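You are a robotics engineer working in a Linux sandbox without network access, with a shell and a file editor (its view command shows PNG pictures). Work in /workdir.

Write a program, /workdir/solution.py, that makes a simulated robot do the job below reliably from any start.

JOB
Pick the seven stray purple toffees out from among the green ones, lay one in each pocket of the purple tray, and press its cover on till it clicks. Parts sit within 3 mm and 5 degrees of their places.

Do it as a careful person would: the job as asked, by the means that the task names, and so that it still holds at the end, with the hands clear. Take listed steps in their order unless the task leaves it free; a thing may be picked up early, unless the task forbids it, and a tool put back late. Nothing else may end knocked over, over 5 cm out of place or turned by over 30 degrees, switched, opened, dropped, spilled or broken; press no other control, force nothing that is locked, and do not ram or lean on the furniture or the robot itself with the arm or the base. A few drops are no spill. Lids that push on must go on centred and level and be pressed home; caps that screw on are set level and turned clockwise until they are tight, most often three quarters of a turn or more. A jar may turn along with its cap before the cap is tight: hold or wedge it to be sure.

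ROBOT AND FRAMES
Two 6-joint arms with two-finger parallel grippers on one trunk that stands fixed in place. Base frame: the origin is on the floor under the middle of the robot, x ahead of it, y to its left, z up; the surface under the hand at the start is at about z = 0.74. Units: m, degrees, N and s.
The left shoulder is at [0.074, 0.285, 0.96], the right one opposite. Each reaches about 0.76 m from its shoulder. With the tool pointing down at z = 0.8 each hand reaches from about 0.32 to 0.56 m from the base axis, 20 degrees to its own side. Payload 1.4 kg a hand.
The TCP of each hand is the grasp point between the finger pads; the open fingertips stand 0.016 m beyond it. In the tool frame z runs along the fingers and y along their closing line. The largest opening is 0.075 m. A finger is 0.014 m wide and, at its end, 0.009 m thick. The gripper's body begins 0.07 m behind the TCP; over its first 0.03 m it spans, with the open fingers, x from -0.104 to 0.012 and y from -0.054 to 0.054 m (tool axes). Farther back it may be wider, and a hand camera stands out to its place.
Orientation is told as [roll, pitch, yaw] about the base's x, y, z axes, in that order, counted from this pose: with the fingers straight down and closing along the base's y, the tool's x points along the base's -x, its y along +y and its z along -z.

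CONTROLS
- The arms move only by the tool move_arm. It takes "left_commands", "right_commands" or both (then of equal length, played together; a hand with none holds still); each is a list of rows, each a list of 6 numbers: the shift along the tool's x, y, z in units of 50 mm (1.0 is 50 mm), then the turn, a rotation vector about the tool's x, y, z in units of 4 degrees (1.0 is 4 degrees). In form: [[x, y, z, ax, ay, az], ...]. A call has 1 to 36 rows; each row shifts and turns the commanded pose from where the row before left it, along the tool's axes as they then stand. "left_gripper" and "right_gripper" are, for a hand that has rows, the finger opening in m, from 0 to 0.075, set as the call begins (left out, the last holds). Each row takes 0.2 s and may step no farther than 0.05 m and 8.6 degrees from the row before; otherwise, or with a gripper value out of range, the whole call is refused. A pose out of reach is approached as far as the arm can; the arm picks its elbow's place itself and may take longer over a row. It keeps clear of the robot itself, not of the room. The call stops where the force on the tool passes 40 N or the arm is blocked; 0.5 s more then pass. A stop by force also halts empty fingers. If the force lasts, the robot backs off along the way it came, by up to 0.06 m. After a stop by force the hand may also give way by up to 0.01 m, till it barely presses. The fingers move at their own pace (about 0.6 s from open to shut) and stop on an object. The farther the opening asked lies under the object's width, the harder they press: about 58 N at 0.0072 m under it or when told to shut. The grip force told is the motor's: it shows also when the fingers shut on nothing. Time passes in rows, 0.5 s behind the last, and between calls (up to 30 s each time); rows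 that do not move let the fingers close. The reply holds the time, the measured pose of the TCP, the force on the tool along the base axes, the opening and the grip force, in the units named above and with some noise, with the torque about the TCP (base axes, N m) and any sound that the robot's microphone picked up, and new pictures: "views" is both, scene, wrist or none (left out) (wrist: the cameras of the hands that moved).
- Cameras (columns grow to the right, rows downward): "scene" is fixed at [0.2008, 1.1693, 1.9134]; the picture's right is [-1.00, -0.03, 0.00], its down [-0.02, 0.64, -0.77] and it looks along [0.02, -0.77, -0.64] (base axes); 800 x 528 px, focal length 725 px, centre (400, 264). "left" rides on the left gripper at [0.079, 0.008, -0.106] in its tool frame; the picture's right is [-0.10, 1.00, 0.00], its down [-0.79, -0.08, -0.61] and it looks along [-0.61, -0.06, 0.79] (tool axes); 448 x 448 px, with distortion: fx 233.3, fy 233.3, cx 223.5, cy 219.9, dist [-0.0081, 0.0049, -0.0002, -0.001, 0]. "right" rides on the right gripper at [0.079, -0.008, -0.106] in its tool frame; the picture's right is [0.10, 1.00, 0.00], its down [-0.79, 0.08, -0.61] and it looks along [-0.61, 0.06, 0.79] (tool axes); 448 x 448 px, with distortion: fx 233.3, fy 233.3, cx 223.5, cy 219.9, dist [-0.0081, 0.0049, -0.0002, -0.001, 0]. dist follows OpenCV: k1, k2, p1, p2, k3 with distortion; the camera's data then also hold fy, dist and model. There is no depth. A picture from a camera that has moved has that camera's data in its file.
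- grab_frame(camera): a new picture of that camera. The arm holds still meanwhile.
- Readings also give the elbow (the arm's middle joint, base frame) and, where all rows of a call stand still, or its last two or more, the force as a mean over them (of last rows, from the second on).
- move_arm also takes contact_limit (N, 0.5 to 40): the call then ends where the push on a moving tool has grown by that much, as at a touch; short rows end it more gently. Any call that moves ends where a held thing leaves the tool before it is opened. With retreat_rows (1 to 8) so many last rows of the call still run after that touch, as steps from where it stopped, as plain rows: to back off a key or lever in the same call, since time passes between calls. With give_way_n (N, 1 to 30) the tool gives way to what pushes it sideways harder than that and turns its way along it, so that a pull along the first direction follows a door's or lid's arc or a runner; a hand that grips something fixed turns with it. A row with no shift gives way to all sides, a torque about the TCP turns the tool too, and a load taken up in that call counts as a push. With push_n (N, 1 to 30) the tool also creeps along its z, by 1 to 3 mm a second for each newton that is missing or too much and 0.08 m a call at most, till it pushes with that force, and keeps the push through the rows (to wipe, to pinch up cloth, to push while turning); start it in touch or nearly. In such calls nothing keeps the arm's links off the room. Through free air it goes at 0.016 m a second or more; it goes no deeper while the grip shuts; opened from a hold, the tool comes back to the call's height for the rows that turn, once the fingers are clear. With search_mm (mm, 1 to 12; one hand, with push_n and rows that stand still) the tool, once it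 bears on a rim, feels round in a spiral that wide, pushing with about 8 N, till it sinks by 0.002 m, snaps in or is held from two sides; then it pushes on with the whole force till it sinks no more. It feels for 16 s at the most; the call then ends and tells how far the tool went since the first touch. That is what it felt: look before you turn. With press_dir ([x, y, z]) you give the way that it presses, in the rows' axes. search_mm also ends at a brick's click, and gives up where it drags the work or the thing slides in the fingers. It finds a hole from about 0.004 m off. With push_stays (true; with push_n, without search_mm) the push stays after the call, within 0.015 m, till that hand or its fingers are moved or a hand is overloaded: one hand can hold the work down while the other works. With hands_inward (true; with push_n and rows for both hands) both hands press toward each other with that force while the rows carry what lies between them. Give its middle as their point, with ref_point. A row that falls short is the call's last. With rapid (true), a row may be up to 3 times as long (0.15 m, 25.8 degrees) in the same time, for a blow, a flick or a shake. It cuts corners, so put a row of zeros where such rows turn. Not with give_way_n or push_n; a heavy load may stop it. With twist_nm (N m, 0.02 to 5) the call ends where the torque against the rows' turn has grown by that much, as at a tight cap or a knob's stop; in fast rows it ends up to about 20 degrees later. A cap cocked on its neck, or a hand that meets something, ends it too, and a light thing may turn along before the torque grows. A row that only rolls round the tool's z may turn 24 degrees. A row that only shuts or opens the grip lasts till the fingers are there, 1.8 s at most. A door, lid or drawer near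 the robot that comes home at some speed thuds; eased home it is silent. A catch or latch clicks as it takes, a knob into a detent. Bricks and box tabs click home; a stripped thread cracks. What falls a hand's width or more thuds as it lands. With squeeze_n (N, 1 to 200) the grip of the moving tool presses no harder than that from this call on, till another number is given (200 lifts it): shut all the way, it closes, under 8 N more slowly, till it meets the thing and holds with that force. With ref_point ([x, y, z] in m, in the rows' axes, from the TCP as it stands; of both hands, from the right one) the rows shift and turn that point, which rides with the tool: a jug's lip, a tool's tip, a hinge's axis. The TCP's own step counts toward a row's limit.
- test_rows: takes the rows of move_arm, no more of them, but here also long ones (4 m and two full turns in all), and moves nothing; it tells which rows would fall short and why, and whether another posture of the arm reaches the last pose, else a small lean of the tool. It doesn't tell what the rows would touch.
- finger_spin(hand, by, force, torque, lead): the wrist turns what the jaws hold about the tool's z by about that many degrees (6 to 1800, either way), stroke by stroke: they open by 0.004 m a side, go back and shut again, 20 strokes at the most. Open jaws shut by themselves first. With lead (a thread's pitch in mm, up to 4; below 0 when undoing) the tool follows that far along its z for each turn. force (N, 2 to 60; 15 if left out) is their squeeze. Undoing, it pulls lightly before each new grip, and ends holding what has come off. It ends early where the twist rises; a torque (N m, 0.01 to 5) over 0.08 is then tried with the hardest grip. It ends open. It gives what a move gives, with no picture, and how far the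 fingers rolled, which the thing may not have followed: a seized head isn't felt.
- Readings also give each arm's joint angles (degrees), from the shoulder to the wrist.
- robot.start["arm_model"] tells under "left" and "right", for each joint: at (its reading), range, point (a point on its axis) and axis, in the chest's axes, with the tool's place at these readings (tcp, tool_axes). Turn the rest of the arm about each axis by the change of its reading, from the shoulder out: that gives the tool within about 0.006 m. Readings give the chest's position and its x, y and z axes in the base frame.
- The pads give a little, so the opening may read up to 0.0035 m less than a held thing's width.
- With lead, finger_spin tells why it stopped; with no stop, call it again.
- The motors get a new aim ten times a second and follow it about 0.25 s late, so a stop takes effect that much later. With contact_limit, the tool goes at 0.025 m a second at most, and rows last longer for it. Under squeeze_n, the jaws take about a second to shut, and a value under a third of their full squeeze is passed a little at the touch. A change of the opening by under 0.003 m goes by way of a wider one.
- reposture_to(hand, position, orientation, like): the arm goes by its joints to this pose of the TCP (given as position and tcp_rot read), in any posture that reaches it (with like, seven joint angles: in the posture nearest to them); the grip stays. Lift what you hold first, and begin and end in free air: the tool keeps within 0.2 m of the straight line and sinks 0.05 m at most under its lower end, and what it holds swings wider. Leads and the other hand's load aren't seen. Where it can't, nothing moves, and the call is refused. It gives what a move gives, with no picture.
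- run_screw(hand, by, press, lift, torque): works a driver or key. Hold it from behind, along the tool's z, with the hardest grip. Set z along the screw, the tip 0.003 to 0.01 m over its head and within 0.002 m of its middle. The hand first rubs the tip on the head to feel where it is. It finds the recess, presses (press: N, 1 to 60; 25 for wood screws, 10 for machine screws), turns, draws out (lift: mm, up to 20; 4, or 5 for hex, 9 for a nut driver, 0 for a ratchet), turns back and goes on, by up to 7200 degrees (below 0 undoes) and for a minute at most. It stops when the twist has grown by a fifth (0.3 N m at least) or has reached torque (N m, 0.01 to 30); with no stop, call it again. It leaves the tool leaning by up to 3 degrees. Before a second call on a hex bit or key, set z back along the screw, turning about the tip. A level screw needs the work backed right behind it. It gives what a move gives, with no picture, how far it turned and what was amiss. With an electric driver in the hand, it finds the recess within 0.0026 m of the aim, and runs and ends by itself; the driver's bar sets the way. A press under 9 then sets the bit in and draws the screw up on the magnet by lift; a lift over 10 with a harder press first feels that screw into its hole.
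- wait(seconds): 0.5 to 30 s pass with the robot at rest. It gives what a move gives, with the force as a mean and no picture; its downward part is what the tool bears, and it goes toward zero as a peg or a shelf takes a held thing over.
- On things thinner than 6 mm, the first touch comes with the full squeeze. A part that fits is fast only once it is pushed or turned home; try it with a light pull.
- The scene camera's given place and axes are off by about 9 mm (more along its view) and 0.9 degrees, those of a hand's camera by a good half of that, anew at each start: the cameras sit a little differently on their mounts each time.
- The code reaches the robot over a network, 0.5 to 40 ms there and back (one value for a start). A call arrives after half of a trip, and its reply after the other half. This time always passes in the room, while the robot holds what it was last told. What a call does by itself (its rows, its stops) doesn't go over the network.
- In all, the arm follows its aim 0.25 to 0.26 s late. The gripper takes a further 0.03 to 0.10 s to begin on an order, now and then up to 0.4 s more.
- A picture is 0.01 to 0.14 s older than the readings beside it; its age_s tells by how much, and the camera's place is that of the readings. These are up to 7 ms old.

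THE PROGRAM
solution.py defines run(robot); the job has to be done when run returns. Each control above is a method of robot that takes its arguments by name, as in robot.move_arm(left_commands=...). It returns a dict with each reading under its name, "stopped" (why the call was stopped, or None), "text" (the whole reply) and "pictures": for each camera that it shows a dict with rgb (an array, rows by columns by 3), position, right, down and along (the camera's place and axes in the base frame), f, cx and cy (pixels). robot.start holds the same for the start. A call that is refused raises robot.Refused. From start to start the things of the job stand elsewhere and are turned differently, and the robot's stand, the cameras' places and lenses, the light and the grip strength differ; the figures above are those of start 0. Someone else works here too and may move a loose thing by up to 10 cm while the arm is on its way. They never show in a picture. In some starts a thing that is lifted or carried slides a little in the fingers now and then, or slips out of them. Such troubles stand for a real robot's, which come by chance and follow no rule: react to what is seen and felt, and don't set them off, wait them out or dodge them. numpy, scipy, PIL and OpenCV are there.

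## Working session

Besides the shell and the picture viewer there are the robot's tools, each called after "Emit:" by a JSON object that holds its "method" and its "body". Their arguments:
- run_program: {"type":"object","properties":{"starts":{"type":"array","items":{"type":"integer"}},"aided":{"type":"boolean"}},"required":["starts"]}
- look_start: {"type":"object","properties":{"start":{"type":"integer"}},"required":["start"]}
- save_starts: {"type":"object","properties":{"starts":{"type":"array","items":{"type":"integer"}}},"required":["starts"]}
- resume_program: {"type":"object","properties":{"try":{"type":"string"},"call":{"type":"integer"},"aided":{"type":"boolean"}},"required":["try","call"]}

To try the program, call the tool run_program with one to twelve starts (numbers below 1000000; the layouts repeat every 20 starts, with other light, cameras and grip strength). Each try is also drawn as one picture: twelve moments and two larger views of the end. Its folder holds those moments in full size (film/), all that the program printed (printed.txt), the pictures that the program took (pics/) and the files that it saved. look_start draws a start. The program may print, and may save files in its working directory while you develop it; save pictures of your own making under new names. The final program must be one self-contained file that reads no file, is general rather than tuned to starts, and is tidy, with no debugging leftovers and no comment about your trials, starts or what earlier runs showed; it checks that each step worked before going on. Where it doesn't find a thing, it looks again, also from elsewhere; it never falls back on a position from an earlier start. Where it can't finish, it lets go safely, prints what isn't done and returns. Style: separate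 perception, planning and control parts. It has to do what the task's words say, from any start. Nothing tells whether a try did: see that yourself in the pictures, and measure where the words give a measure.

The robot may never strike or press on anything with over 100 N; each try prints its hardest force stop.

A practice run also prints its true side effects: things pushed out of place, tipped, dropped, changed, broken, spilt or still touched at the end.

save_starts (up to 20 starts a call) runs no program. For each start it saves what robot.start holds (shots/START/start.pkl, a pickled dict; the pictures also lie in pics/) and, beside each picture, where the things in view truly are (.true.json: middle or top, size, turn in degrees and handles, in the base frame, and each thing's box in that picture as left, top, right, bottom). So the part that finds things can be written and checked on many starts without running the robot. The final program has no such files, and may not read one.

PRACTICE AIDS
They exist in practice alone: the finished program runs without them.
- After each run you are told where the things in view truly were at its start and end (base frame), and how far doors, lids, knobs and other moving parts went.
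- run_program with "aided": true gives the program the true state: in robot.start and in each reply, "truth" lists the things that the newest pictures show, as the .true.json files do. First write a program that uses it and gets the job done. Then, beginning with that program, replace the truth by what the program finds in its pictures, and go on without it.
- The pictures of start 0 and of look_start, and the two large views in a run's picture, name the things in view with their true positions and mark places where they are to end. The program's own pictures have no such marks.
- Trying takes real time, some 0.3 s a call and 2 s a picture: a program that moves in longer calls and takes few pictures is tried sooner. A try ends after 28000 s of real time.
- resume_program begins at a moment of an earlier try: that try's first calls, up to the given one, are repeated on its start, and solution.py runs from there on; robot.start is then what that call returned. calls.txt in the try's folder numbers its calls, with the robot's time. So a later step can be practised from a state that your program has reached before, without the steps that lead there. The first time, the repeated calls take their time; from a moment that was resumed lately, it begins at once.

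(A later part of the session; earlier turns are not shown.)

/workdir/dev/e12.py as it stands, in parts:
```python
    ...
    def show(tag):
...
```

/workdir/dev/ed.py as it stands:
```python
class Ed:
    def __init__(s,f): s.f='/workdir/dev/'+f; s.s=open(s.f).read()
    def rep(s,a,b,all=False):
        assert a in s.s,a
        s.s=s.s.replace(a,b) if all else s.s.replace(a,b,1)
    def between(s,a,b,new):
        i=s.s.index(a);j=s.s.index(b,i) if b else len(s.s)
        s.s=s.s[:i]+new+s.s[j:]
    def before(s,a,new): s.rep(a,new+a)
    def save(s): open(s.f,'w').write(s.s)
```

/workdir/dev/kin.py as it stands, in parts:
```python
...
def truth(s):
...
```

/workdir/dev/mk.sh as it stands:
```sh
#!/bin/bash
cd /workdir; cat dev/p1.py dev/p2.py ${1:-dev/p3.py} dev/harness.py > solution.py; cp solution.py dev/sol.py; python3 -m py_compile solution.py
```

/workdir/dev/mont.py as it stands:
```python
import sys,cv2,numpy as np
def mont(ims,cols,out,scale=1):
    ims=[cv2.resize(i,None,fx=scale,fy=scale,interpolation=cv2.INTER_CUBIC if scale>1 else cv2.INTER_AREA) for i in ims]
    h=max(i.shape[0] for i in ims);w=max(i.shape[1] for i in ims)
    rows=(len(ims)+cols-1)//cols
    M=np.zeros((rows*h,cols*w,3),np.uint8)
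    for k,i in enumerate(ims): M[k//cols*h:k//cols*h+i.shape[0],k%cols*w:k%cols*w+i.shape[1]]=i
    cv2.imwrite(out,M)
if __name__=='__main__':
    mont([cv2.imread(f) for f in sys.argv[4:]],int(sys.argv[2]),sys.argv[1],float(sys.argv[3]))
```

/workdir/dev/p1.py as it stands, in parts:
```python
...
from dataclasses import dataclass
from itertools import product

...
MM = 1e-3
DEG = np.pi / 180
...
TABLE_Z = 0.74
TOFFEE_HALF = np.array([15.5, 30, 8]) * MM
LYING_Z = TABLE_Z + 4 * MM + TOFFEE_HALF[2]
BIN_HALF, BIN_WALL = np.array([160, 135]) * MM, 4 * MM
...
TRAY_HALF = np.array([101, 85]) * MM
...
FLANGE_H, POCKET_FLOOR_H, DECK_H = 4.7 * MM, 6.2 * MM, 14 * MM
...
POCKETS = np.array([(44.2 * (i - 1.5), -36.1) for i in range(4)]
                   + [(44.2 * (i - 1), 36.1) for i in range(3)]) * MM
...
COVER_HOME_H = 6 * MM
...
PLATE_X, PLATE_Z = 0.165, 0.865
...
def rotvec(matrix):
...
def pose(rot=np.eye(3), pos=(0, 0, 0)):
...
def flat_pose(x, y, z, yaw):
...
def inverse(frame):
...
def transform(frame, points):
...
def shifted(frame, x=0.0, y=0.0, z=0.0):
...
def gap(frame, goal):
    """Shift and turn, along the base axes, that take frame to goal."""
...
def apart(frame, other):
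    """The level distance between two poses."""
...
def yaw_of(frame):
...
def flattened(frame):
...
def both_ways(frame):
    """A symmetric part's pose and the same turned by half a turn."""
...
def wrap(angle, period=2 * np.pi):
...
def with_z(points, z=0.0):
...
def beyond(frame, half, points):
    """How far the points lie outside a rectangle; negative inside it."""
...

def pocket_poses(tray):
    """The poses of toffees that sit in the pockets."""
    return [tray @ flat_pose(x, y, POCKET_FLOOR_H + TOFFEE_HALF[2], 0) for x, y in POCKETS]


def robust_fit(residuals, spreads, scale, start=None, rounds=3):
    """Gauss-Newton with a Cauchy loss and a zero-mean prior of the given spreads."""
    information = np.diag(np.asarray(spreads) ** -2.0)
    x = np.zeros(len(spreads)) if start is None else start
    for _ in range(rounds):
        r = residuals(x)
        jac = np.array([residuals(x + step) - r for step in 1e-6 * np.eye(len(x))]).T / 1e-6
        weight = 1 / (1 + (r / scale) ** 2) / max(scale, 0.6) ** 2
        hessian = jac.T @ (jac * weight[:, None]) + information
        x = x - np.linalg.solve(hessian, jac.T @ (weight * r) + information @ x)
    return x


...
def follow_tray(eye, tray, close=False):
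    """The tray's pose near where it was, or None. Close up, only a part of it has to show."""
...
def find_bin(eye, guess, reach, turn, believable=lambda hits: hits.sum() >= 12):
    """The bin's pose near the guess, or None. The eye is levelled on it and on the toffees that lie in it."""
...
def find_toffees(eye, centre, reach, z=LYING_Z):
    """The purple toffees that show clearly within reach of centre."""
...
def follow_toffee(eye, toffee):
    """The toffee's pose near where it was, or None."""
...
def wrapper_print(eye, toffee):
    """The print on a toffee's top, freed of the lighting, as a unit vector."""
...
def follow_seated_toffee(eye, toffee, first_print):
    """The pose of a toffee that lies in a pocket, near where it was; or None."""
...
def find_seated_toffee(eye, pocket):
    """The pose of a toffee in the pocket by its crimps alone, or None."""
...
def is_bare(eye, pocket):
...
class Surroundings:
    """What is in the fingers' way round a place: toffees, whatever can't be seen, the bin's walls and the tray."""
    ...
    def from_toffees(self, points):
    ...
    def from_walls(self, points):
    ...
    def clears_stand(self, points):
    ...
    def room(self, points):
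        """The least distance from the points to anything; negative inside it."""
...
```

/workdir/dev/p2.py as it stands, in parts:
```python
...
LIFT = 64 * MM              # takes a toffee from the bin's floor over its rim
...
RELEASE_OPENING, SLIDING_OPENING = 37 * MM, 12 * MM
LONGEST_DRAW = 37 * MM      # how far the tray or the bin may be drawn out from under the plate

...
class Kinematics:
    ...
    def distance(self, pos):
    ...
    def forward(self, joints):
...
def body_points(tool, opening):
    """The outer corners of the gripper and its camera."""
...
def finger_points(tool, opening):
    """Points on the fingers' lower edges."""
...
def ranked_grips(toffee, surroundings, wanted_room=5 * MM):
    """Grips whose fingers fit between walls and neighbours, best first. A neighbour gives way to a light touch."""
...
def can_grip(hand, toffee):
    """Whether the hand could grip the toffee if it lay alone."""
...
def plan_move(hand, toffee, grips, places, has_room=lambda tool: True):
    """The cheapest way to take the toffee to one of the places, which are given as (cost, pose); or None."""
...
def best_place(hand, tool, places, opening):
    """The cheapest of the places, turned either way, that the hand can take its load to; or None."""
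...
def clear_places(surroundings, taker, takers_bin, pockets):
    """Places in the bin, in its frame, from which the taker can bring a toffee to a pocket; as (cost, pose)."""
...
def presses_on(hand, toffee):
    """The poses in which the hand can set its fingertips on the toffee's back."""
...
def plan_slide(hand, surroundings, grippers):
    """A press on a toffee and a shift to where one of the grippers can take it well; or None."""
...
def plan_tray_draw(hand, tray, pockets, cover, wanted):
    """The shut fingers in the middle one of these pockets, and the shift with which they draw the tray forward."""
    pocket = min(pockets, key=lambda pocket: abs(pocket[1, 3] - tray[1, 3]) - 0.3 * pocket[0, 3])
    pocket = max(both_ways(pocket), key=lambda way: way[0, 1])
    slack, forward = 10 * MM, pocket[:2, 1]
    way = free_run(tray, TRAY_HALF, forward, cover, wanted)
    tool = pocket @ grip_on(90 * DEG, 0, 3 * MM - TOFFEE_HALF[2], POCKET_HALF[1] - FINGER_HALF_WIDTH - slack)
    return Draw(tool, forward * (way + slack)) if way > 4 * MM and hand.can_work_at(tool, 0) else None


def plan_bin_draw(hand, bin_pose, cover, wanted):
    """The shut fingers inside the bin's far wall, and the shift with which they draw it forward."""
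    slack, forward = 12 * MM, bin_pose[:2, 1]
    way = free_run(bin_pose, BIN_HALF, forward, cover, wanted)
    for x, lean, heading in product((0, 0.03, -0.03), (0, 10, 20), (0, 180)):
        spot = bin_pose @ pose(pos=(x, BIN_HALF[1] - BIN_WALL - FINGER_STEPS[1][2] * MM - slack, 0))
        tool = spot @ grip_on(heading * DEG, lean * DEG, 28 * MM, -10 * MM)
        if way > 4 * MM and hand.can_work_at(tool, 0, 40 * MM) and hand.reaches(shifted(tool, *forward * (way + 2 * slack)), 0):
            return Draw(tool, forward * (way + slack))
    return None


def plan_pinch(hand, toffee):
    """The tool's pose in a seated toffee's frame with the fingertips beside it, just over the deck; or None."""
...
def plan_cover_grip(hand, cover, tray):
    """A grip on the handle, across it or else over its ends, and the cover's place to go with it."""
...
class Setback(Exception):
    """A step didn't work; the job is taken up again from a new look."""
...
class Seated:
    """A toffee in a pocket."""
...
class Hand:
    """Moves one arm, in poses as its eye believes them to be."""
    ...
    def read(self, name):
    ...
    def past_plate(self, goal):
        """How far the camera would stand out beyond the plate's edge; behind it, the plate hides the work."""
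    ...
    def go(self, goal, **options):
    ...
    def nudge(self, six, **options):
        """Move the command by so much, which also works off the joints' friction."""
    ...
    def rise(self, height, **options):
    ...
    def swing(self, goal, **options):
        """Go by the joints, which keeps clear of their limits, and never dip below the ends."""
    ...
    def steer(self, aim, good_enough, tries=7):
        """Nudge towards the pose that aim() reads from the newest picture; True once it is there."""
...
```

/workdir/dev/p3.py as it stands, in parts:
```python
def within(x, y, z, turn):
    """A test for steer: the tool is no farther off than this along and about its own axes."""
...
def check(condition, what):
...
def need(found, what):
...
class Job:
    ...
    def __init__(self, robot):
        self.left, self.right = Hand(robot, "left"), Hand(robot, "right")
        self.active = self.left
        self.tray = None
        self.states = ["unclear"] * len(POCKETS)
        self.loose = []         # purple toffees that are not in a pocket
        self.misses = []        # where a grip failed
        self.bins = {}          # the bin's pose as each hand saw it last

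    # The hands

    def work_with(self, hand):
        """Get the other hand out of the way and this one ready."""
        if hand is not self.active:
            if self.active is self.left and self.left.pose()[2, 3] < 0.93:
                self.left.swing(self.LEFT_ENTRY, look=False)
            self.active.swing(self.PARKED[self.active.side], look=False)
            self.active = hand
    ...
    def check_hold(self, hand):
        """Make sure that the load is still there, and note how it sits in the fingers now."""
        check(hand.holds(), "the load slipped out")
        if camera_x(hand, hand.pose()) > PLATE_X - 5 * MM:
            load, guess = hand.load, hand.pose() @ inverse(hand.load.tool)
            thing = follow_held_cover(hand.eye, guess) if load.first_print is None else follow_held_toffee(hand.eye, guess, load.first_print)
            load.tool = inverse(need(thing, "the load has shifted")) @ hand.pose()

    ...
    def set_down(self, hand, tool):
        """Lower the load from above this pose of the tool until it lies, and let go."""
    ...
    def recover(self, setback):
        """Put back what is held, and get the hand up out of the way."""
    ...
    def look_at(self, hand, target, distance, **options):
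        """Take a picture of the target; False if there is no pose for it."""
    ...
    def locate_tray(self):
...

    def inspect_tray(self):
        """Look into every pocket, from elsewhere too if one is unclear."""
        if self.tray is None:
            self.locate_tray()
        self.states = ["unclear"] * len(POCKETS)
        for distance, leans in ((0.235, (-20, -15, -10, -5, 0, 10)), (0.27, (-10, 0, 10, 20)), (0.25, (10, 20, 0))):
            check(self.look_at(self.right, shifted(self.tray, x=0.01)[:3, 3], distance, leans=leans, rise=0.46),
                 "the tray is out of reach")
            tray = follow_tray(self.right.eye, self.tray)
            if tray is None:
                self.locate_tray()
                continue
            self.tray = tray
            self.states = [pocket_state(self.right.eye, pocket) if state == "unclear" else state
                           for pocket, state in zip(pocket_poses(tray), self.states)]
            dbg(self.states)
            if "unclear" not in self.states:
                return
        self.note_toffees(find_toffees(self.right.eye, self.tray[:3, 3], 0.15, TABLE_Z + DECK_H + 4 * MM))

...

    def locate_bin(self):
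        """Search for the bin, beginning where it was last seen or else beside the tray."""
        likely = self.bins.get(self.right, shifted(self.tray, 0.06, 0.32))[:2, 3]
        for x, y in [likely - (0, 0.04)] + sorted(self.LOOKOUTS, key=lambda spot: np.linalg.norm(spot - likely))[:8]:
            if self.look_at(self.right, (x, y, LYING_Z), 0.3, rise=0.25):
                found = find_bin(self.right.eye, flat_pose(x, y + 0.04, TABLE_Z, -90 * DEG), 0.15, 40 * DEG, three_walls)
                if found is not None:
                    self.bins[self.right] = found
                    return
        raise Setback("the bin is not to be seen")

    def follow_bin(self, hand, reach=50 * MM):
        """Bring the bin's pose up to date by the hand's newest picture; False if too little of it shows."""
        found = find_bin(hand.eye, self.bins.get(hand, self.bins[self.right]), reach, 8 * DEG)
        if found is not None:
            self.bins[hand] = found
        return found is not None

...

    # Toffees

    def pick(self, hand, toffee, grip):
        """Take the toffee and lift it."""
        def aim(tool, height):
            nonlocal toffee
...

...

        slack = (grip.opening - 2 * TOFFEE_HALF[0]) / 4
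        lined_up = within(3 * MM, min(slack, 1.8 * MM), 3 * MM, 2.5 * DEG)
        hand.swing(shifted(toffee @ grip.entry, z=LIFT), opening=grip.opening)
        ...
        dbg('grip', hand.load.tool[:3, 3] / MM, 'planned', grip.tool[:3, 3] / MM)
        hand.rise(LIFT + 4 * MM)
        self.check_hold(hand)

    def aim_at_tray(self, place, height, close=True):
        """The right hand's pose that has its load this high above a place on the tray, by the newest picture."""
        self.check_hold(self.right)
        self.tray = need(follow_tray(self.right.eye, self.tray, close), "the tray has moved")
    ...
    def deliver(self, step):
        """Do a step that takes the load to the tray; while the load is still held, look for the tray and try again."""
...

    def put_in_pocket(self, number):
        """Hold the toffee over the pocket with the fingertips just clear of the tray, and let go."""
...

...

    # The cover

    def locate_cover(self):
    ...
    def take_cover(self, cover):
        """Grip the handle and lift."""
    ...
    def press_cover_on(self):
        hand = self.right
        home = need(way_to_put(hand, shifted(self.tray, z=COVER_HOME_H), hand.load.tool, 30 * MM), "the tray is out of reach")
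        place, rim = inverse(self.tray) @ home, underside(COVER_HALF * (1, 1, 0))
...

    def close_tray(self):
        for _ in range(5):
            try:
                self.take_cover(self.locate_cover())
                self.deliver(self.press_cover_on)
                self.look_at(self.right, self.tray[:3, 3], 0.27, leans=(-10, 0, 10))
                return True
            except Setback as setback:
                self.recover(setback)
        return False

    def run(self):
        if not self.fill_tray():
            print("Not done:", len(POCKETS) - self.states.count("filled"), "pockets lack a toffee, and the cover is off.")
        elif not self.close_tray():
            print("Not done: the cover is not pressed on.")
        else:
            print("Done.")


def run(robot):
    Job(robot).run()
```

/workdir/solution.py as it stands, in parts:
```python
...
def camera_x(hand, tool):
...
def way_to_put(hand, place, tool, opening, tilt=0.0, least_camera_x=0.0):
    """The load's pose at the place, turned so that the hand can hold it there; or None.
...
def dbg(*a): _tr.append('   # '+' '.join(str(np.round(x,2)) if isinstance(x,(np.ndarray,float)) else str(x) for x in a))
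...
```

```bash
cd /workdir/dev; cat > /tmp/ed3.py <<'E'
import sys; sys.path.insert(0,'/workdir/dev')
from ed import Ed
e=Ed('p3.py')
e.between('''        self.states = ["unclear"] * len(POCKETS)
        self.loose''','''    # The hands''','''        self.empty = set()      # the numbers of the pockets that were seen to be empty
        self.seated = {}        # the toffees in the pockets, by their numbers
        self.bins = {}          # the bin's pose as each hand saw it last
        self.bin_drawn = False
        self.loose = []         # the other purple toffees; their poses, like the next ones, are in the bin's frame
        self.tried = []         # a toffee's pose for each turn that it has had
        self.failed = []        # the poses of the tool in which grips failed

''')
e.rep('''        if camera_x(hand, hand.pose()) > PLATE_X - 5 * MM:''','''        if hand.past_plate(hand.pose()) > -5 * MM:''')
e.between('''    def inspect_tray(self):''','''    def locate_bin(self):''','''    def follow_seated(self, number):
        """Bring a seated toffee's pose up to date by the newest picture; False if it doesn't show."""
        seated = self.seated[number]
        toffee = follow_seated_toffee(self.right.eye, self.tray @ seated.pose, seated.first_print)
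        if toffee is not None:
            seated.pose = inverse(self.tray) @ toffee
            dbg('OFFSET', number, self.off_centre(number) / [MM, MM, DEG])
        return toffee is not None

    def judge_pocket(self, number):
        """Note what the newest picture shows in the pocket; False if that is unclear."""
        pocket, eye = self.tray @ SEATS[number], self.right.eye
        if is_bare(eye, pocket):
            self.empty.add(number)
            self.seated.pop(number, None)
            return True
        self.empty.discard(number)
        toffee = None if number in self.seated else find_seated_toffee(eye, pocket)
        if toffee is not None:
            self.seated[number] = Seated(inverse(self.tray) @ toffee, wrapper_print(eye, toffee))
        return number in self.seated and self.follow_seated(number)

    def inspect_tray(self):
        """Look into every pocket, from elsewhere too if one is unclear. Returns the toffees that lie loose on the tray."""
        if self.tray is None:
            self.locate_tray()
        unclear = list(range(len(SEATS)))
        for attempt, leans in enumerate(((-15, -10, -5, 0, 10), (-20, -15, -5, 5), (-5, 5, 15), (10, 20, 0))):
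            target = self.tray @ SEATS[unclear[attempt % len(unclear)]] if len(unclear) < len(SEATS) else self.tray
            check(self.look_at(self.right, target[:3, 3], 0.245, leans=leans, rise=0.4), "the tray is out of reach")
            tray = follow_tray(self.right.eye, self.tray)
            if tray is None:
                self.locate_tray()
                continue
            self.tray = tray
            unclear = [number for number in unclear if not self.judge_pocket(number)]
            dbg('POCKETS', sorted(self.empty), sorted(self.seated), unclear)
            if not unclear:
                break
        seated = [self.tray @ toffee.pose for toffee in self.seated.values()]
        return [toffee for toffee in find_toffees(self.right.eye, self.tray[:3, 3], 0.13, TABLE_Z + DECK_H + 4 * MM)
                if all(apart(toffee, other) > 15 * MM or toffee[2, 3] > other[2, 3] + 11 * MM for other in seated)]

    def pockets(self):
        """The empty pockets as (cost, pose). Those nearest the plate come first, since fewer grips suit them."""
        poses = sorted((self.tray @ SEATS[number] for number in self.empty), key=lambda pocket: pocket[0, 3])
        return [(80 * (pocket[0, 3] - poses[0][0, 3]), pocket) for pocket in poses]

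    def note_toffees(self, found):
        for toffee in found:
            toffee = inverse(self.bins[self.right]) @ toffee
            self.loose = [other for other in self.loose if apart(other, toffee) > 25 * MM] + [toffee]

''')
e.between('''    def follow_bin(self''','''    # Toffees''','''    def bin_for(self, hand):
        return self.bins.get(hand, self.bins[self.right])

    def follow_bin(self, hand, reach=50 * MM):
        """Bring the bin's pose up to date by the hand's newest picture; False if too little of it shows."""
        found = find_bin(hand.eye, self.bin_for(hand), reach, 8 * DEG)
        if found is not None:
            self.bins[hand] = found
        return found is not None

    def survey(self, on_tray):
        """Look into the bin, then farther round, until as many loose toffees are known as there are pockets to fill."""
        def look_over(centre, reach):
            self.note_toffees(toffee for toffee in find_toffees(self.right.eye, centre, reach)
                              if beyond(self.tray, TRAY_HALF, toffee[:3, 3]) > 0)

        self.locate_bin()
        self.loose = []
        self.note_toffees(on_tray)
        middle = self.bins[self.right][:3, 3]
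        in_bin = [transform(self.bins[self.right], (x, y, 0))[:2] for x, y in ((-0.07, 0), (0.08, 0.04), (0.08, -0.05))]
        between = (middle[:2] + self.tray[:2, 3]) / 2
        look_over(middle, 0.25)
        for x, y in in_bin + sorted(self.LOOKOUTS, key=lambda spot: np.linalg.norm(spot - between)):
            if len(self.loose) + len(self.seated) >= len(SEATS):
                break
            if self.look_at(self.right, (x, y, LYING_Z), 0.28, rise=0.33):
                look_over(np.array([x, y]), 0.22)
        check(self.loose, "no more purple toffees are to be seen")

    def examine(self, hand, toffee):
        """A close look at a loose toffee and the room round it."""
        check(self.look_at(hand, (self.bin_for(hand) @ toffee)[:3, 3], 0.2, rise=0.36), "a toffee is out of reach")
        if beyond(np.eye(4), BIN_HALF, toffee[:3, 3]) < 0.06:
            self.follow_bin(hand)
        toffee = self.bin_for(hand) @ toffee
        found = find_toffees(hand.eye, toffee[:3, 3], 45 * MM, toffee[2, 3])
        check(found, "a toffee is gone")
        toffee = flattened(min(found, key=lambda other: apart(other, toffee)))
        return Surroundings(hand.eye, self.bin_for(hand), self.tray, toffee[:3, 3], 0.11, toffee)

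    def plan(self, hand, toffee, places, most, **options):
        """Examine the toffee and plan its move, shunning the grips that failed; None if it costs too much."""
        seen = self.examine(hand, toffee)
        failed = [seen.bin @ tool for tool in self.failed if apart(tool, toffee) < 40 * MM]
        grips = [grip._replace(cost=grip.cost + 5 * sum(np.linalg.norm(gap(seen.toffee @ grip.entry, tool)[3:]) < 7 * DEG for tool in failed))
                 for grip in ranked_grips(seen.toffee, seen, (5 + 2 * len(failed)) * MM)]
        move = plan_move(hand, seen.toffee, grips, places, **options)
        dbg('plan', hand.side, len(grips), most, None if move is None else f"cost {move.cost:.1f} grip {move.grip.cost:.1f} w {move.grip.opening} lean {np.arcsin(-move.grip.tool[2, 0]) / DEG:.0f} tilt {rotvec(move.grip.tool[:3, :3].T @ move.grip.entry[:3, :3])[0] / DEG:.0f} wall {seen.from_walls(finger_points(seen.toffee @ move.grip.entry, move.grip.opening)) / MM:.1f} nb {seen.from_toffees(finger_points(seen.toffee @ move.grip.entry, move.grip.opening)) / MM:.1f}")
        return None if move is None or move.cost > most + 4 * len(failed) else move

    # Making room under the plate

    def draw_tray_out(self):
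        """If empty pockets lie so near the plate that the camera can't see into them, draw the tray forward."""
        hand, pockets = self.right, [pocket for _, pocket in self.pockets()]
        if not pockets or pockets[0][0, 3] > PLATE_X + 57 * MM:
            return
        cover, wanted = self.locate_cover(), min(PLATE_X + 70 * MM - pockets[0][0, 3], LONGEST_DRAW)
        draw = plan_tray_draw(hand, self.tray, pockets, cover, min(wanted, LONGEST_DRAW - self.tray_drawn))
        dbg('tray draw', draw and draw.shift / MM)
        if draw is None:
            return
        hook = inverse(self.tray) @ draw.tool

        def aim(height, close=True):
            self.tray = need(follow_tray(hand.eye, self.tray, close), "the tray has moved")
            return shifted(self.tray @ hook, z=height)

        hand.swing(shifted(draw.tool, z=50 * MM), opening=2 * MM)
        hand.go(aim(15 * MM, close=False), step=0.015)
        check(hand.steer(lambda: aim(0), within(4 * MM, 4 * MM, 1.5 * MM, 3 * DEG)), "the fingers don't get into a pocket")
        self.tray_drawn += np.linalg.norm(draw.shift) - HOOK_SLACK
        hand.draw(draw.shift)
        hand.rise(LIFT, look=False)
        self.tray = shifted(self.tray, *draw.shift * (1 - HOOK_SLACK / np.linalg.norm(draw.shift)))
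        self.inspect_tray()

    def draw_bin_out(self):
        """If toffees lie so near the plate that no hand can grip them, draw the bin forward."""
        toffees = [self.bins[self.right] @ toffee for toffee in self.loose if beyond(np.eye(4), BIN_HALF, toffee[:3, 3]) < 0]
        hidden = [toffee[0, 3] for toffee in toffees if toffee[0, 3] < PLATE_X + 65 * MM
                  and not any(can_grip(hand, shifted(toffee, x=-4 * MM)) for hand in (self.right, self.left))]
        if self.bin_drawn or not hidden:
            return
        cover, wanted = self.locate_cover(), min(PLATE_X + 70 * MM - min(hidden), LONGEST_DRAW)
        for hand in (self.right, self.left):
            if plan_bin_draw(hand, self.bin_for(hand), cover, wanted) is not None:
                self.look_into_bin(hand)
                draw = need(plan_bin_draw(hand, self.bins[hand], cover, wanted), "the bin has moved")
                dbg('bin draw', hand.side, draw.shift / MM)
                hand.swing(shifted(draw.tool, z=50 * MM), opening=2 * MM, look=False)
                hand.go(shifted(draw.tool, z=10 * MM), step=0.01, look=False)
                hand.nudge(gap(hand.pose(), draw.tool), step=0.005, look=False)
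                self.bin_drawn = True
                hand.draw(draw.shift)
                hand.rise(50 * MM, look=False)
                self.bins = {hand: shifted(seen, *draw.shift * (1 - HOOK_SLACK / np.linalg.norm(draw.shift)))
                             for hand, seen in self.bins.items()}
                return

    def look_into_bin(self, hand):
        """What the hand sees in the whole bin."""
        middle = transform(self.bin_for(hand), (0.02, 0, LYING_Z - TABLE_Z))
        check(self.look_at(hand, middle, 0.27, rise=0.42) and self.follow_bin(hand, 90 * MM), "the bin has moved")
        return Surroundings(hand.eye, self.bins[hand], self.tray, middle, 0.17)

''')
e.rep('''        self.bin_drawn = False
''','''        self.tray_drawn, self.bin_drawn = 0.0, False
''')
e.rep('''    def pick(self, hand, toffee, grip):
        """Take the toffee and lift it."""
''','''    def pick(self, hand, move):
        """Take the toffee and lift it."""
''')
e.rep('''        slack = (grip.opening - 2 * TOFFEE_HALF[0]) / 4
''','''        toffee, grip = move.toffee, move.grip
        self.failed.append(inverse(self.bin_for(hand)) @ toffee @ grip.entry)
        slack = (grip.opening - 2 * TOFFEE_HALF[0]) / 4
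''')
e.rep('''        hand.rise(LIFT + 4 * MM)
        self.check_hold(hand)

    def aim_at_tray''','''        hand.rise(LIFT + 4 * MM)
        self.check_hold(hand)
        spot = self.failed.pop()
        self.tried = [other for other in self.tried if apart(other, spot) > 40 * MM]

    def aim_at_tray''')
e.between('''    def put_in_pocket(self''','''    # The cover''','''    def put_in_pocket(self):
        """Hold the toffee level over a pocket with the fingertips just clear of the deck, and let go."""
        hand, load = self.right, self.right.load
        pocket = need(best_place(hand, load.tool, self.pockets(), RELEASE_OPENING), "no empty pocket is within reach")
        place = inverse(self.tray) @ pocket
        number = min(self.empty, key=lambda number: apart(SEATS[number], place))

        def aim(extra=0.0, close=True):
            tool = self.aim_at_tray(place, 0, close)
            lowest = finger_points(tool, 2 * TOFFEE_HALF[0])[:, 2].min()
            return shifted(tool, z=max(TABLE_Z + DECK_H + 2 * MM - lowest, 2 * MM) + extra)

        def lined_up(tolerance):
            def test(off):
                misfit = self.misfit(place, np.array([(0, 0, 0), (0, TOFFEE_HALF[1], 0)]))
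                turned = np.abs(misfit[1] - misfit[0]).max() / TOFFEE_HALF[1]
                return np.abs(misfit[0, :2]).max() < tolerance and turned < 1.5 * DEG and abs(off[2, 3]) < 2 * tolerance
            return test

        stage = shifted(pocket @ load.tool, z=60 * MM)
        hand.swing(shifted(stage, x=max(25 * MM - hand.past_plate(stage), 0)))
        hand.go(aim(18 * MM, close=False), step=0.015)
        hand.steer(lambda: aim(8 * MM), lined_up(2 * MM), tries=3)
        check(hand.steer(aim, lined_up(1 * MM), tries=5) or hand.steer(aim, lined_up(1.6 * MM), tries=5),
              "the hand won't settle over the pocket")
        dbg('misfit', self.misfit(place, np.zeros(3)) / MM, 'way', yaw_of(place) / DEG, 'lean', np.arcsin(-load.tool[2, 0]) / DEG, 'tips', (finger_points(hand.pose(), 0.031)[:, 2].min() - 0.754) / MM)
        hand.grip(hand.read("width") + 6 * MM)
        hand.load = None
        self.empty.remove(number)
        self.seated[number] = Seated(place, load.first_print)
        self.tray = need(follow_tray(hand.eye, self.tray, close=True), "the tray has moved")
        dbg('RELEASED', number)
        if not self.follow_seated(number):
            self.inspect_tray() if hand.rise(LIFT, look=False) is None else None
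        hand.rise(LIFT, look=False)

    def fill_pocket(self, toffee, most):
        """Take the toffee to an empty pocket with the right hand; False if there is no way that costs at most so much."""
        hand = self.right
        move = can_grip(hand, self.bins[hand] @ toffee) and self.plan(hand, toffee, self.pockets(), most)
        if move:
            self.pick(hand, move)
            self.deliver(self.put_in_pocket)
        return bool(move)

    def bring_nearer(self, hand, toffee, most):
        """Lay the toffee on a clear place where the right hand can grip it well; False if the hand can't."""
        def has_room(tool):
            return seen.room(finger_points(tool, RELEASE_OPENING)) > -1 * MM and seen.clears_stand(body_points(tool, RELEASE_OPENING))

        if not can_grip(hand, self.bin_for(hand) @ toffee):
            return False
        seen = self.look_into_bin(hand)
        places = clear_places(seen, self.right, self.bins[self.right], self.pockets())
        dbg('places', [(round(c), (p[:2, 3] / MM).round().astype(int).tolist(), round(yaw_of(p) / DEG)) for c, p in places])
        move = places and self.plan(hand, toffee, [(cost, seen.bin @ place) for cost, place in places], 2 * most, has_room=has_room)
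        if not move:
            return False
        place = inverse(seen.bin) @ move.place
        self.pick(hand, move)
        hand.swing(shifted(move.place @ move.grip.tool, z=LIFT + 4 * MM))
        self.check_hold(hand)
        check(self.follow_bin(hand, 30 * MM), "the bin has moved")
        self.set_down(hand, self.bins[hand] @ place @ hand.load.tool)
        self.loose.append(place)
        return True

    def slide_free(self, hand, toffee):
        """Draw the toffee to where it can be gripped, with the fingertips on its back; False if the hand can't."""
        if not presses_on(hand, self.bin_for(hand) @ toffee):
            return False
        seen = self.examine(hand, toffee)
        draw = plan_slide(hand, seen, (self.right, self.left))
        dbg('slide', hand.side, draw and draw.shift / MM)
        if draw is None:
            return False
        hand.swing(shifted(draw.tool, z=LIFT), opening=SLIDING_OPENING)
        found = follow_toffee(hand.eye, seen.toffee)
        check(found is not None or hand.past_plate(hand.pose()) < 0, "a toffee is gone")
        found = seen.toffee if found is None else flattened(found)
        press = found @ inverse(seen.toffee) @ draw.tool
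        hand.go(shifted(press, z=12 * MM), look=False)
        hand.nudge(gap(hand.pose(), shifted(press, z=-4.5 * MM)), step=0.005, look=False)
        hand.draw(draw.shift)
        hand.rise(LIFT, look=False)
        self.loose.append(inverse(seen.bin) @ shifted(found, *draw.shift))
        return True

    def turns_had(self, toffee):
        return sum(apart(toffee, other) < 35 * MM for other in self.tried)

    def move_on(self, toffee):
        """Take the toffee one step towards a pocket. One that is hard to grip waits until the easy ones have made room."""
        def grips(most):
            return [partial(self.fill_pocket, toffee, most), partial(self.bring_nearer, self.left, toffee, most),
                    partial(self.bring_nearer, self.right, toffee, most)]

        turn = self.turns_had(toffee)
        self.tried.append(toffee)
        slides = [partial(self.slide_free, hand, toffee) for hand in (self.right, self.left)]
        if turn > 0:
            steps = slides + grips(60) if turn % 3 == 0 else grips(24) + slides + grips(60)
            check(any(step() for step in steps), "there is no way to grip a toffee")
        elif not self.fill_pocket(toffee, 16):
            self.loose.append(toffee)

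    def fill_tray(self):
        """Bring loose toffees to the tray until a look shows one in every pocket."""
        for _ in range(4):
            on_tray = self.inspect_tray()
            if len(self.seated) == len(SEATS):
                return
            if not on_tray:
                self.draw_tray_out()
            self.survey(on_tray)
            self.draw_bin_out()
            for _ in range(20):
                if self.loose and self.empty:
                    self.loose.sort(key=lambda toffee: (self.turns_had(toffee), self.right.arm.distance(
                        (self.bins[self.right] @ toffee)[:3, 3])))
                    dbg('NEXT', (self.bins[self.right] @ self.loose[0])[:3, 3] / MM, yaw_of(self.bins[self.right] @ self.loose[0]) / DEG, self.turns_had(self.loose[0]))
                    self.move_on(self.loose.pop(0))
        raise Setback("the tray doesn't get full")

    def off_centre(self, number):
        """A seated toffee's shift across and along its pocket, and its turn."""
        off = inverse(SEATS[number]) @ self.seated[number].pose
        return np.r_[off[:2, 3], wrap(yaw_of(off), np.pi)]

    def askew(self, shift, turn):
        return [number for number in self.seated
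                if np.linalg.norm(self.off_centre(number)[:2]) > shift or abs(self.off_centre(number)[2]) > turn]

    def centre_toffee(self, number):
        """Pinch a seated toffee lightly and shift it to the middle of its pocket."""
        hand, seated = self.right, self.seated[number]
        pinch = need(plan_pinch(hand, self.tray @ seated.pose), "a pocket is out of reach")
        seat = max(both_ways(SEATS[number]), key=lambda way: way[:3, 0] @ seated.pose[:3, 0])

        def toffee(close=True):
            self.tray = need(follow_tray(hand.eye, self.tray, close), "the tray has moved")
            check(self.follow_seated(number), "a toffee is gone")
            return self.tray @ seated.pose

        def centred():
            hold = inverse(toffee()) @ hand.pose()
            hold[2, 3] = pinch[2, 3]
            return self.tray @ seat @ hold

        dbg('CENTRE', number)
        hand.swing(shifted(self.tray @ seated.pose @ pinch, z=45 * MM), opening=RELEASE_OPENING)
        hand.go(shifted(toffee(close=False) @ pinch, z=12 * MM), step=0.015)
        hand.steer(lambda: shifted(toffee() @ pinch, z=7 * MM), within(3 * MM, 1.5 * MM, 3 * MM, 2 * DEG), tries=3)
        hand.steer(lambda: toffee() @ pinch, within(3 * MM, 1.5 * MM, 0.8 * MM, 2 * DEG), tries=5)
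        hand.grip(25 * MM, rest=6, squeeze_n=3)
        hand.steer(centred, within(0.7 * MM, 0.9 * MM, 3 * MM, 2 * DEG), tries=6)
        hand.grip(RELEASE_OPENING - 2 * MM, rest=4)
        toffee()
        hand.rise(LIFT, look=False)

    def centre_toffees(self):
        for shift in (0.9 * MM, 2.2 * MM, 2.4 * MM):
            self.fill_tray() if shift > 0.9 * MM else None
            askew = self.askew(shift, 3.5 * DEG)
            for number in askew:
                self.centre_toffee(number)
            if not askew:
                return
        self.fill_tray()

''')
e.rep('''way_to_put(hand, shifted(self.tray, z=COVER_HOME_H), hand.load.tool, 30 * MM)''','''best_place(hand, hand.load.tool, [(0, shifted(self.tray, z=COVER_HOME_H))], 30 * MM)''')
e.between('''    def close_tray(self):''','''def run(robot)''','''    def close_tray(self):
        self.take_cover(self.locate_cover())
        self.deliver(self.press_cover_on)
        self.look_at(self.right, self.tray[:3, 3], 0.27, leans=(-10, 0, 10))

    def persist(self, step, tries):
        """Do the step, and after a setback begin it anew; True once it has worked."""
        for _ in range(tries):
            try:
                step()
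                return True
            except Setback as setback:
                self.recover(setback)
        return False

    def run(self):
        if not self.persist(self.fill_tray, 8):
            print("Not done:", len(SEATS) - len(self.seated), "pockets lack a toffee, and the cover is off.")
            return
        self.persist(self.centre_toffees, 3)
        if not self.persist(self.close_tray, 5):
            print("Not done: the cover is not pressed on.")
        else:
            print("Done.")


''')
e.rep('''        if not self.follow_seated(number):
            self.inspect_tray() if hand.rise(LIFT, look=False) is None else None
        hand.rise(LIFT, look=False)
''','''        landed = self.follow_seated(number)
        hand.rise(LIFT, look=False)
        check(landed, "a toffee doesn't show in its pocket")
''')
e.save()
e=Ed('p1.py')
e.between('def pocket_poses(tray):','def robust_fit','''SEATS = [flat_pose(x, y, POCKET_FLOOR_H + TOFFEE_HALF[2], 0) for x, y in POCKETS]    # toffees in the tray's frame


''')
e.rep('from itertools import product','from functools import partial\nfrom itertools import product')
e.save()
e=Ed('p2.py')
e.rep('''    slack, forward = 10 * MM, pocket[:2, 1]
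''','''    forward = pocket[:2, 1]
''')
e.rep('''    slack, forward = 12 * MM, bin_pose[:2, 1]
''','''    forward = bin_pose[:2, 1]
''')
e.rep('FINGER_HALF_WIDTH - slack)','FINGER_HALF_WIDTH - HOOK_SLACK)')
e.rep('(way + slack)','(way + HOOK_SLACK)',True)
e.rep('* MM - slack, 0)','* MM - HOOK_SLACK, 0)')
e.rep('(way + 2 * slack)','(way + 2 * HOOK_SLACK)')
e.rep('''LONGEST_DRAW = 37''','''HOOK_SLACK = 11 * MM        # how far short of an edge the fingers come down to draw it
LONGEST_DRAW = 37''')
e.save()
E
python3 /tmp/ed3.py; ./mk.sh; cd ..; python3 -m pyflakes solution.py 2>/dev/null | head; grep -n "pocket_poses\|camera_x\|way_to_put\|self.states" solution.py
```

```text
(no output)
```

```bash
cd /workdir/dev; cat > sim20.py <<'E'
import sys,time; sys.path.insert(0,'/workdir/dev')
from off import *
from kin import truth
sol.dbg=lambda *a:None
def P(t): return flat_pose(*t['centre'],np.radians(t['yaw']))
def bin_of(s):
    b=[t for t in truth(s) if 'bin' in t['name']]
    return flat_pose(*b[0]['centre'][:2],TABLE_Z,np.radians(b[0]['yaw'])) if b else None
def things(s,n): return [P(t) for t in truth(s) if t['name']==n]
ref=[s for s in range(20) if bin_of(s) is not None]
def cluster(name):
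    C=[]
    for s in ref:
        for t in things(s,name):
            t=inverse(bin_of(s))@t
            for c in C:
                if apart(c[0],t)<22*MM: c.append(t);break
            else: C.append([t])
    return [flat_pose(*np.mean([t[:3,3] for t in c],0),np.angle(np.mean([np.exp(2j*yaw_of(t)) for t in c]))/2) for c in C]
PU,GR=cluster('purple toffee'),cluster('green toffee')
GH=np.array([t['size'] for t in truth(0) if t['name']=='green toffee'][0])[:2]/2
def fitbin(s):
    b=bin_of(s)
    if b is not None: return b
    pts=np.array([t[:3,3] for t in things(s,'purple toffee')]); best=None
    for yaw in np.arange(-115,-65,.5)*DEG:
        b=flat_pose(0,0,TABLE_Z,yaw); q=transform(b,[p[:3,3] for p in PU]); b=shifted(b,*(pts.mean(0)-q.mean(0))[:2]); q=transform(b,[p[:3,3] for p in PU])
        e=np.linalg.norm(pts[:,None,:2]-q[None,:,:2],axis=2).min(1).sum()
        if best is None or e<best[0]: best=(e,b)
    return best[1]
class FakeEye:
    def __init__(s,boxes): s.boxes=boxes; s.view=type('v',(),{'soft':np.zeros((2,2,3))})
    def camera(s): return pose(pos=(0.3,0,1.))
    def from_above(s,im,centre,reach,z,cell):
        span=np.arange(-round(reach/cell),round(reach/cell)+1)*cell; places=np.dstack(np.meshgrid(centre[0]+span,centre[1]+span)); b=np.ones(places.shape[:2])
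        for f,h in s.boxes: b[beyond(f,h,with_z(places))<1*MM]=0
        b[places[...,0]<.16]=0
        return b,places
def desc(m): return f"{m.cost:.0f}(l{np.arcsin(-m.grip.tool[2,0])/DEG:.0f} t{rotvec(m.grip.tool[:3,:3].T@m.grip.entry[:3,:3])[0]/DEG:.0f} w{m.grip.opening/MM:.0f})"
def simulate(s):
    st=pickle.load(open(f'/workdir/shots/{s}/start.pkl','rb')); rob=type('R',(),{'start':st})
    R,Lh=Hand(rob,'right'),Hand(rob,'left'); B=fitbin(s)
    flat=lambda t:flat_pose(*t[:2,3],TABLE_Z,yaw_of(t))
    tray,cover=flat(things(s,'tasting tray')[0]),flat(things(s,'tray cover')[0])
    lying=lambda t:flat_pose(*t[:2,3],LYING_Z-TABLE_Z,yaw_of(t))
    pur=[lying(inverse(B)@t) for t in things(s,'purple toffee')]; gr=[inverse(B)@t for t in things(s,'green toffee')]
    gr+=[g for g in GR if all(apart(g,o)>25*MM for o in gr)]
    out=[]; empty=set(range(7))
    def pockets():
        poses=sorted((tray@SEATS[n] for n in empty),key=lambda p:p[0,3]); return [(80*(p[0,3]-poses[0][0,3]),p) for p in poses]
    pk=[p for _,p in pockets()]
    if pk[0][0,3]<=PLATE_X+57*MM:
        d=plan_tray_draw(R,tray,pk,cover,min(PLATE_X+70*MM-pk[0][0,3],LONGEST_DRAW))
        if d: tray=shifted(tray,*d.shift*(1-HOOK_SLACK/np.linalg.norm(d.shift)))
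        out.append(f"tray+{0 if not d else (np.linalg.norm(d.shift)-HOOK_SLACK)/MM:.0f}->{pockets()[0][1][0,3]/MM:.0f}")
    hid=[(B@t)[0,3] for t in pur if (B@t)[0,3]<PLATE_X+65*MM and not any(can_grip(h,shifted(B@t,x=-4*MM)) for h in (R,Lh))]
    if hid:
        for h in (R,Lh):
            d=plan_bin_draw(h,B,cover,min(PLATE_X+70*MM-min(hid),LONGEST_DRAW))
            if d: B=shifted(B,*d.shift*(1-HOOK_SLACK/np.linalg.norm(d.shift))); break
        out.append(f"bin {min(hid)/MM:.0f} {h.side[0]}+{0 if not d else (np.linalg.norm(d.shift)-HOOK_SLACK)/MM:.0f}")
    loose=[[t,0,'?ABCDEFG'[1+int(np.argmin([apart(t,p) for p in ORDER]))]] for t in pur]
    def sur(c,r,t=None): return Surroundings(FakeEye([(B@g,GH) for g in gr]+[(B@o[0],TOFFEE_HALF[:2]) for o in loose]),B,tray,c,r,t)
    for it in range(25):
        if not loose: break
        loose.sort(key=lambda o:(o[1],R.arm.distance((B@o[0])[:3,3]))); o=loose[0]; t=B@o[0]; turn=o[1]; o[1]+=1
        seen=sur(t[:3,3],.11,t); grips=ranked_grips(t,seen)
        def direct(most):
            m=can_grip(R,t) and plan_move(R,t,grips,pockets())
            if m and m.cost<=most:
                empty.remove(min(empty,key=lambda n:apart(tray@SEATS[n],m.place))); loose.pop(0); out.append(o[2]+desc(m)); return True
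        def relay(h,most):
            if not can_grip(h,t): return
            w=sur(transform(B,(.02,0,.012)),.17); pl=clear_places(w,R,B,pockets())
            m=pl and plan_move(h,t,grips,[(c,B@p) for c,p in pl],lambda tool:w.room(finger_points(tool,RELEASE_OPENING))>-MM and w.clears_stand(body_points(tool,RELEASE_OPENING)))
            if m and m.cost<=2*most: o[0],o[1]=inverse(B)@m.place,0; out.append(o[2]+'>'+h.side[0].upper()+desc(m)); return True
        def slide(h):
            d=presses_on(h,t) and plan_slide(h,seen,(R,Lh))
            if d: o[0]=inverse(B)@shifted(t,*d.shift); out.append(f"{o[2]}~{h.side[0]}{d.shift/MM}"); return True
        g=lambda m:[partial(direct,m),partial(relay,Lh,m),partial(relay,R,m)]; sl=[partial(slide,R),partial(slide,Lh)]
        if turn==0: direct(16)
        elif not any(f() for f in (sl+g(60) if turn%3==0 else g(24)+sl+g(60))): out.append(o[2]+'!NONE')
    cg=plan_cover_grip(R,cover,tray)
    print(s,' '.join(out),'| cover',cg and (round(np.arcsin(-cg.tool[2,0])/DEG),cg.opening),'LEFT' if loose else '',flush=True)
ORDER=[min(PU,key=lambda p:np.linalg.norm(p[:2,3]-q)) for q in ((-.07,.07),(.04,.09),(-.12,0),(-.02,0),(.11,0),(-.08,-.08),(.07,-.08))]
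if __name__=='__main__':
    if len(sys.argv)<2:
        print([(p[:2,3]/MM).round().tolist() for p in ORDER],len(PU),len(GR),GH)
    for s in (map(int,sys.argv[1:]) if len(sys.argv)>1 else range(20)):
        t=time.time(); simulate(s)
E
(time python3 sim20.py 0 1 2 3 4 5 6 7 8 9 > /tmp/s1.txt 2>&1) 2>&1 | grep real & python3 sim20.py 10 11 12 13 14 15 16 17 18 19 > /tmp/s2.txt 2>&1; wait; cat /tmp/s1.txt /tmp/s2.txt
```

```text
real	2m19.658s
0 tray+18->235 bin 201 r+34 G8(l-10 t-9 w38) E11(l-10 t14 w38) F11(l-5 t-9 w38) D7(l8 t0 w42) B8(l-10 t-14 w38) C12(l24 t0 w42) A8(l-15 t0 w42) | cover (-8, 0.034) 
1 tray+20->235 E11(l-10 t14 w38) G9(l-15 t-9 w38) B8(l-5 t14 w42) D10(l8 t0 w42) F15(l8 t-9 w42) A13(l16 t0 w42) C>L3(l-10 t0 w42) C0(l-10 t0 w42) | cover (-8, 0.034) 
2 G8(l-15 t-9 w38) E11(l-10 t14 w38) D9(l8 t0 w42) F14(l-0 t-9 w38) B13(l-0 t14 w42) C>L12(l-10 t0 w42) C5(l-15 t0 w42) A>L12(l-10 t0 w42) A5(l-15 t0 w42) | cover (-8, 0.034) 
3 tray+32->235 G7(l-10 t-9 w38) E11(l-10 t14 w38) F14(l-10 t-9 w38) D9(l8 t0 w42) B6(l-10 t14 w42) C13(l24 t0 w42) A3(l-0 t0 w42) | cover (-8, 0.034) 
4 tray+37->235 G10(l-10 t-14 w38) E11(l-10 t14 w38) D8(l8 t0 w42) F15(l-0 t-9 w38) B6(l-5 t14 w42) A14(l16 t0 w42) C>L11(l-10 t0 w42) C5(l-10 t-9 w42) | cover (-8, 0.034) 
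5 tray+37->230 G10(l-10 t-14 w38) E11(l-10 t14 w38) D9(l8 t0 w42) F15(l8 t-9 w38) B9(l-5 t14 w42) C19(l24 t0 w42) A>L4(l-10 t0 w42) A2(l-10 t0 w42) | cover (-8, 0.034) 
6 tray+37->234 G9(l-10 t-9 w38) E11(l-10 t14 w38) D9(l8 t0 w42) B15(l8 t14 w42) F19(l16 t-9 w42) A>L8(l-10 t0 w42) A5(l-10 t-9 w42) C>L8(l-10 t0 w42) C5(l-10 t-9 w42) | cover (-8, 0.034) 
7 G7(l-10 t-9 w38) F9(l-5 t-9 w38) E11(l-10 t14 w38) D3(l8 t0 w42) C13(l24 t0 w42) B6(l-10 t14 w42) A1(l-10 t0 w42) | cover (18, 0.034) 
8 tray+32->235 G9(l-15 t-9 w38) E11(l-10 t14 w38) F14(l-0 t-9 w38) D9(l8 t0 w42) B15(l8 t14 w42) C>L10(l-10 t0 w42) C3(l-5 t0 w38) A>L9(l-10 t0 w42) A3(l-5 t0 w38) | cover (-8, 0.034) 
9 tray+37->234 G8(l-10 t-9 w38) E11(l-10 t14 w38) D9(l8 t0 w42) F15(l8 t-9 w38) B15(l8 t14 w42) C>L8(l-10 t0 w42) C4(l-15 t0 w38) A>L7(l-10 t0 w42) A4(l-15 t0 w38) | cover (-8, 0.034) 
10 tray+37->226 G8(l-15 t-9 w38) E12(l-10 t14 w38) F14(l-5 t-9 w38) D9(l8 t0 w42) B14(l-5 t14 w42) C>L7(l-10 t0 w42) C4(l-15 t0 w38) A>L6(l-10 t0 w42) A4(l-15 t0 w38) | cover (-8, 0.034) 
11 G8(l-10 t-9 w38) E11(l-10 t14 w38) F13(l-10 t-9 w38) D10(l8 t0 w42) B6(l-10 t14 w42) A1(l-10 t0 w42) C13(l24 t0 w42) | cover (6, 0.034) 
12 G7(l-10 t-9 w38) E11(l-10 t14 w38) D8(l8 t0 w42) B6(l-5 t14 w42) F14(l8 t-9 w42) A15(l16 t0 w42) C>L10(l-10 t0 w42) C4(l-10 t0 w38) | cover (-8, 0.034) 
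13 tray+37->232 bin 188 r+37 G9(l-15 t-9 w38) E11(l-10 t14 w38) D8(l8 t0 w42) F15(l-0 t-9 w38) B6(l-5 t14 w42) A14(l16 t0 w42) C>L8(l-10 t0 w42) C4(l-15 t0 w38) | cover (-8, 0.034) 
14 tray+16->235 G9(l-10 t-14 w38) E11(l-10 t14 w38) D8(l8 t0 w42) F9(l-5 t-9 w38) B7(l-10 t14 w42) C13(l24 t0 w42) A4(l8 t0 w42) | cover (-8, 0.034) 
15 G9(l-10 t-14 w38) E11(l-10 t14 w38) D10(l8 t0 w42) F15(l8 t-9 w38) B13(l-0 t14 w42) C>L7(l-10 t0 w42) C3(l-5 t5 w42) A>L5(l-5 t0 w42) A2(l-10 t0 w42) | cover (-8, 0.034) 
16 tray+19->221 bin 217 r+18 G9(l-15 t-9 w38) E13(l-15 t14 w38) D9(l8 t0 w42) F15(l-0 t-9 w38) B9(l-10 t14 w42) A13(l16 t0 w42) C>L9(l-10 t0 w42) C5(l-15 t0 w38) | cover (-8, 0.034) 
17 tray+20->219 bin 205 r+30 G11(l-15 t-9 w38) E11(l-15 t14 w38) D9(l8 t0 w42) F15(l-0 t-9 w38) B12(l-5 t14 w42) C>L18(l-10 t0 w42) C11(l-15 t0 w42) A>L18(l-10 t0 w42) A12(l-15 t0 w42) | cover (-8, 0.034) 
18 tray+18->235 G8(l-10 t-9 w38) E11(l-10 t14 w38) D8(l8 t0 w42) F16(l8 t-9 w42) B15(l8 t14 w42) C>L11(l-10 t0 w42) C5(l-10 t-9 w42) A>L9(l-0 t0 w42) A5(l-10 t-9 w42) | cover (-8, 0.034) 
19 tray+30->234 G10(l-15 t-9 w38) E12(l-5 t14 w38) F14(l8 t-9 w38) D8(l8 t0 w42) B19(l16 t14 w42) C>L6(l-10 t0 w42) C3(l-5 t5 w42) A>L6(l-10 t0 w42) A3(l-5 t5 w42) | cover (-8, 0.034) 
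```

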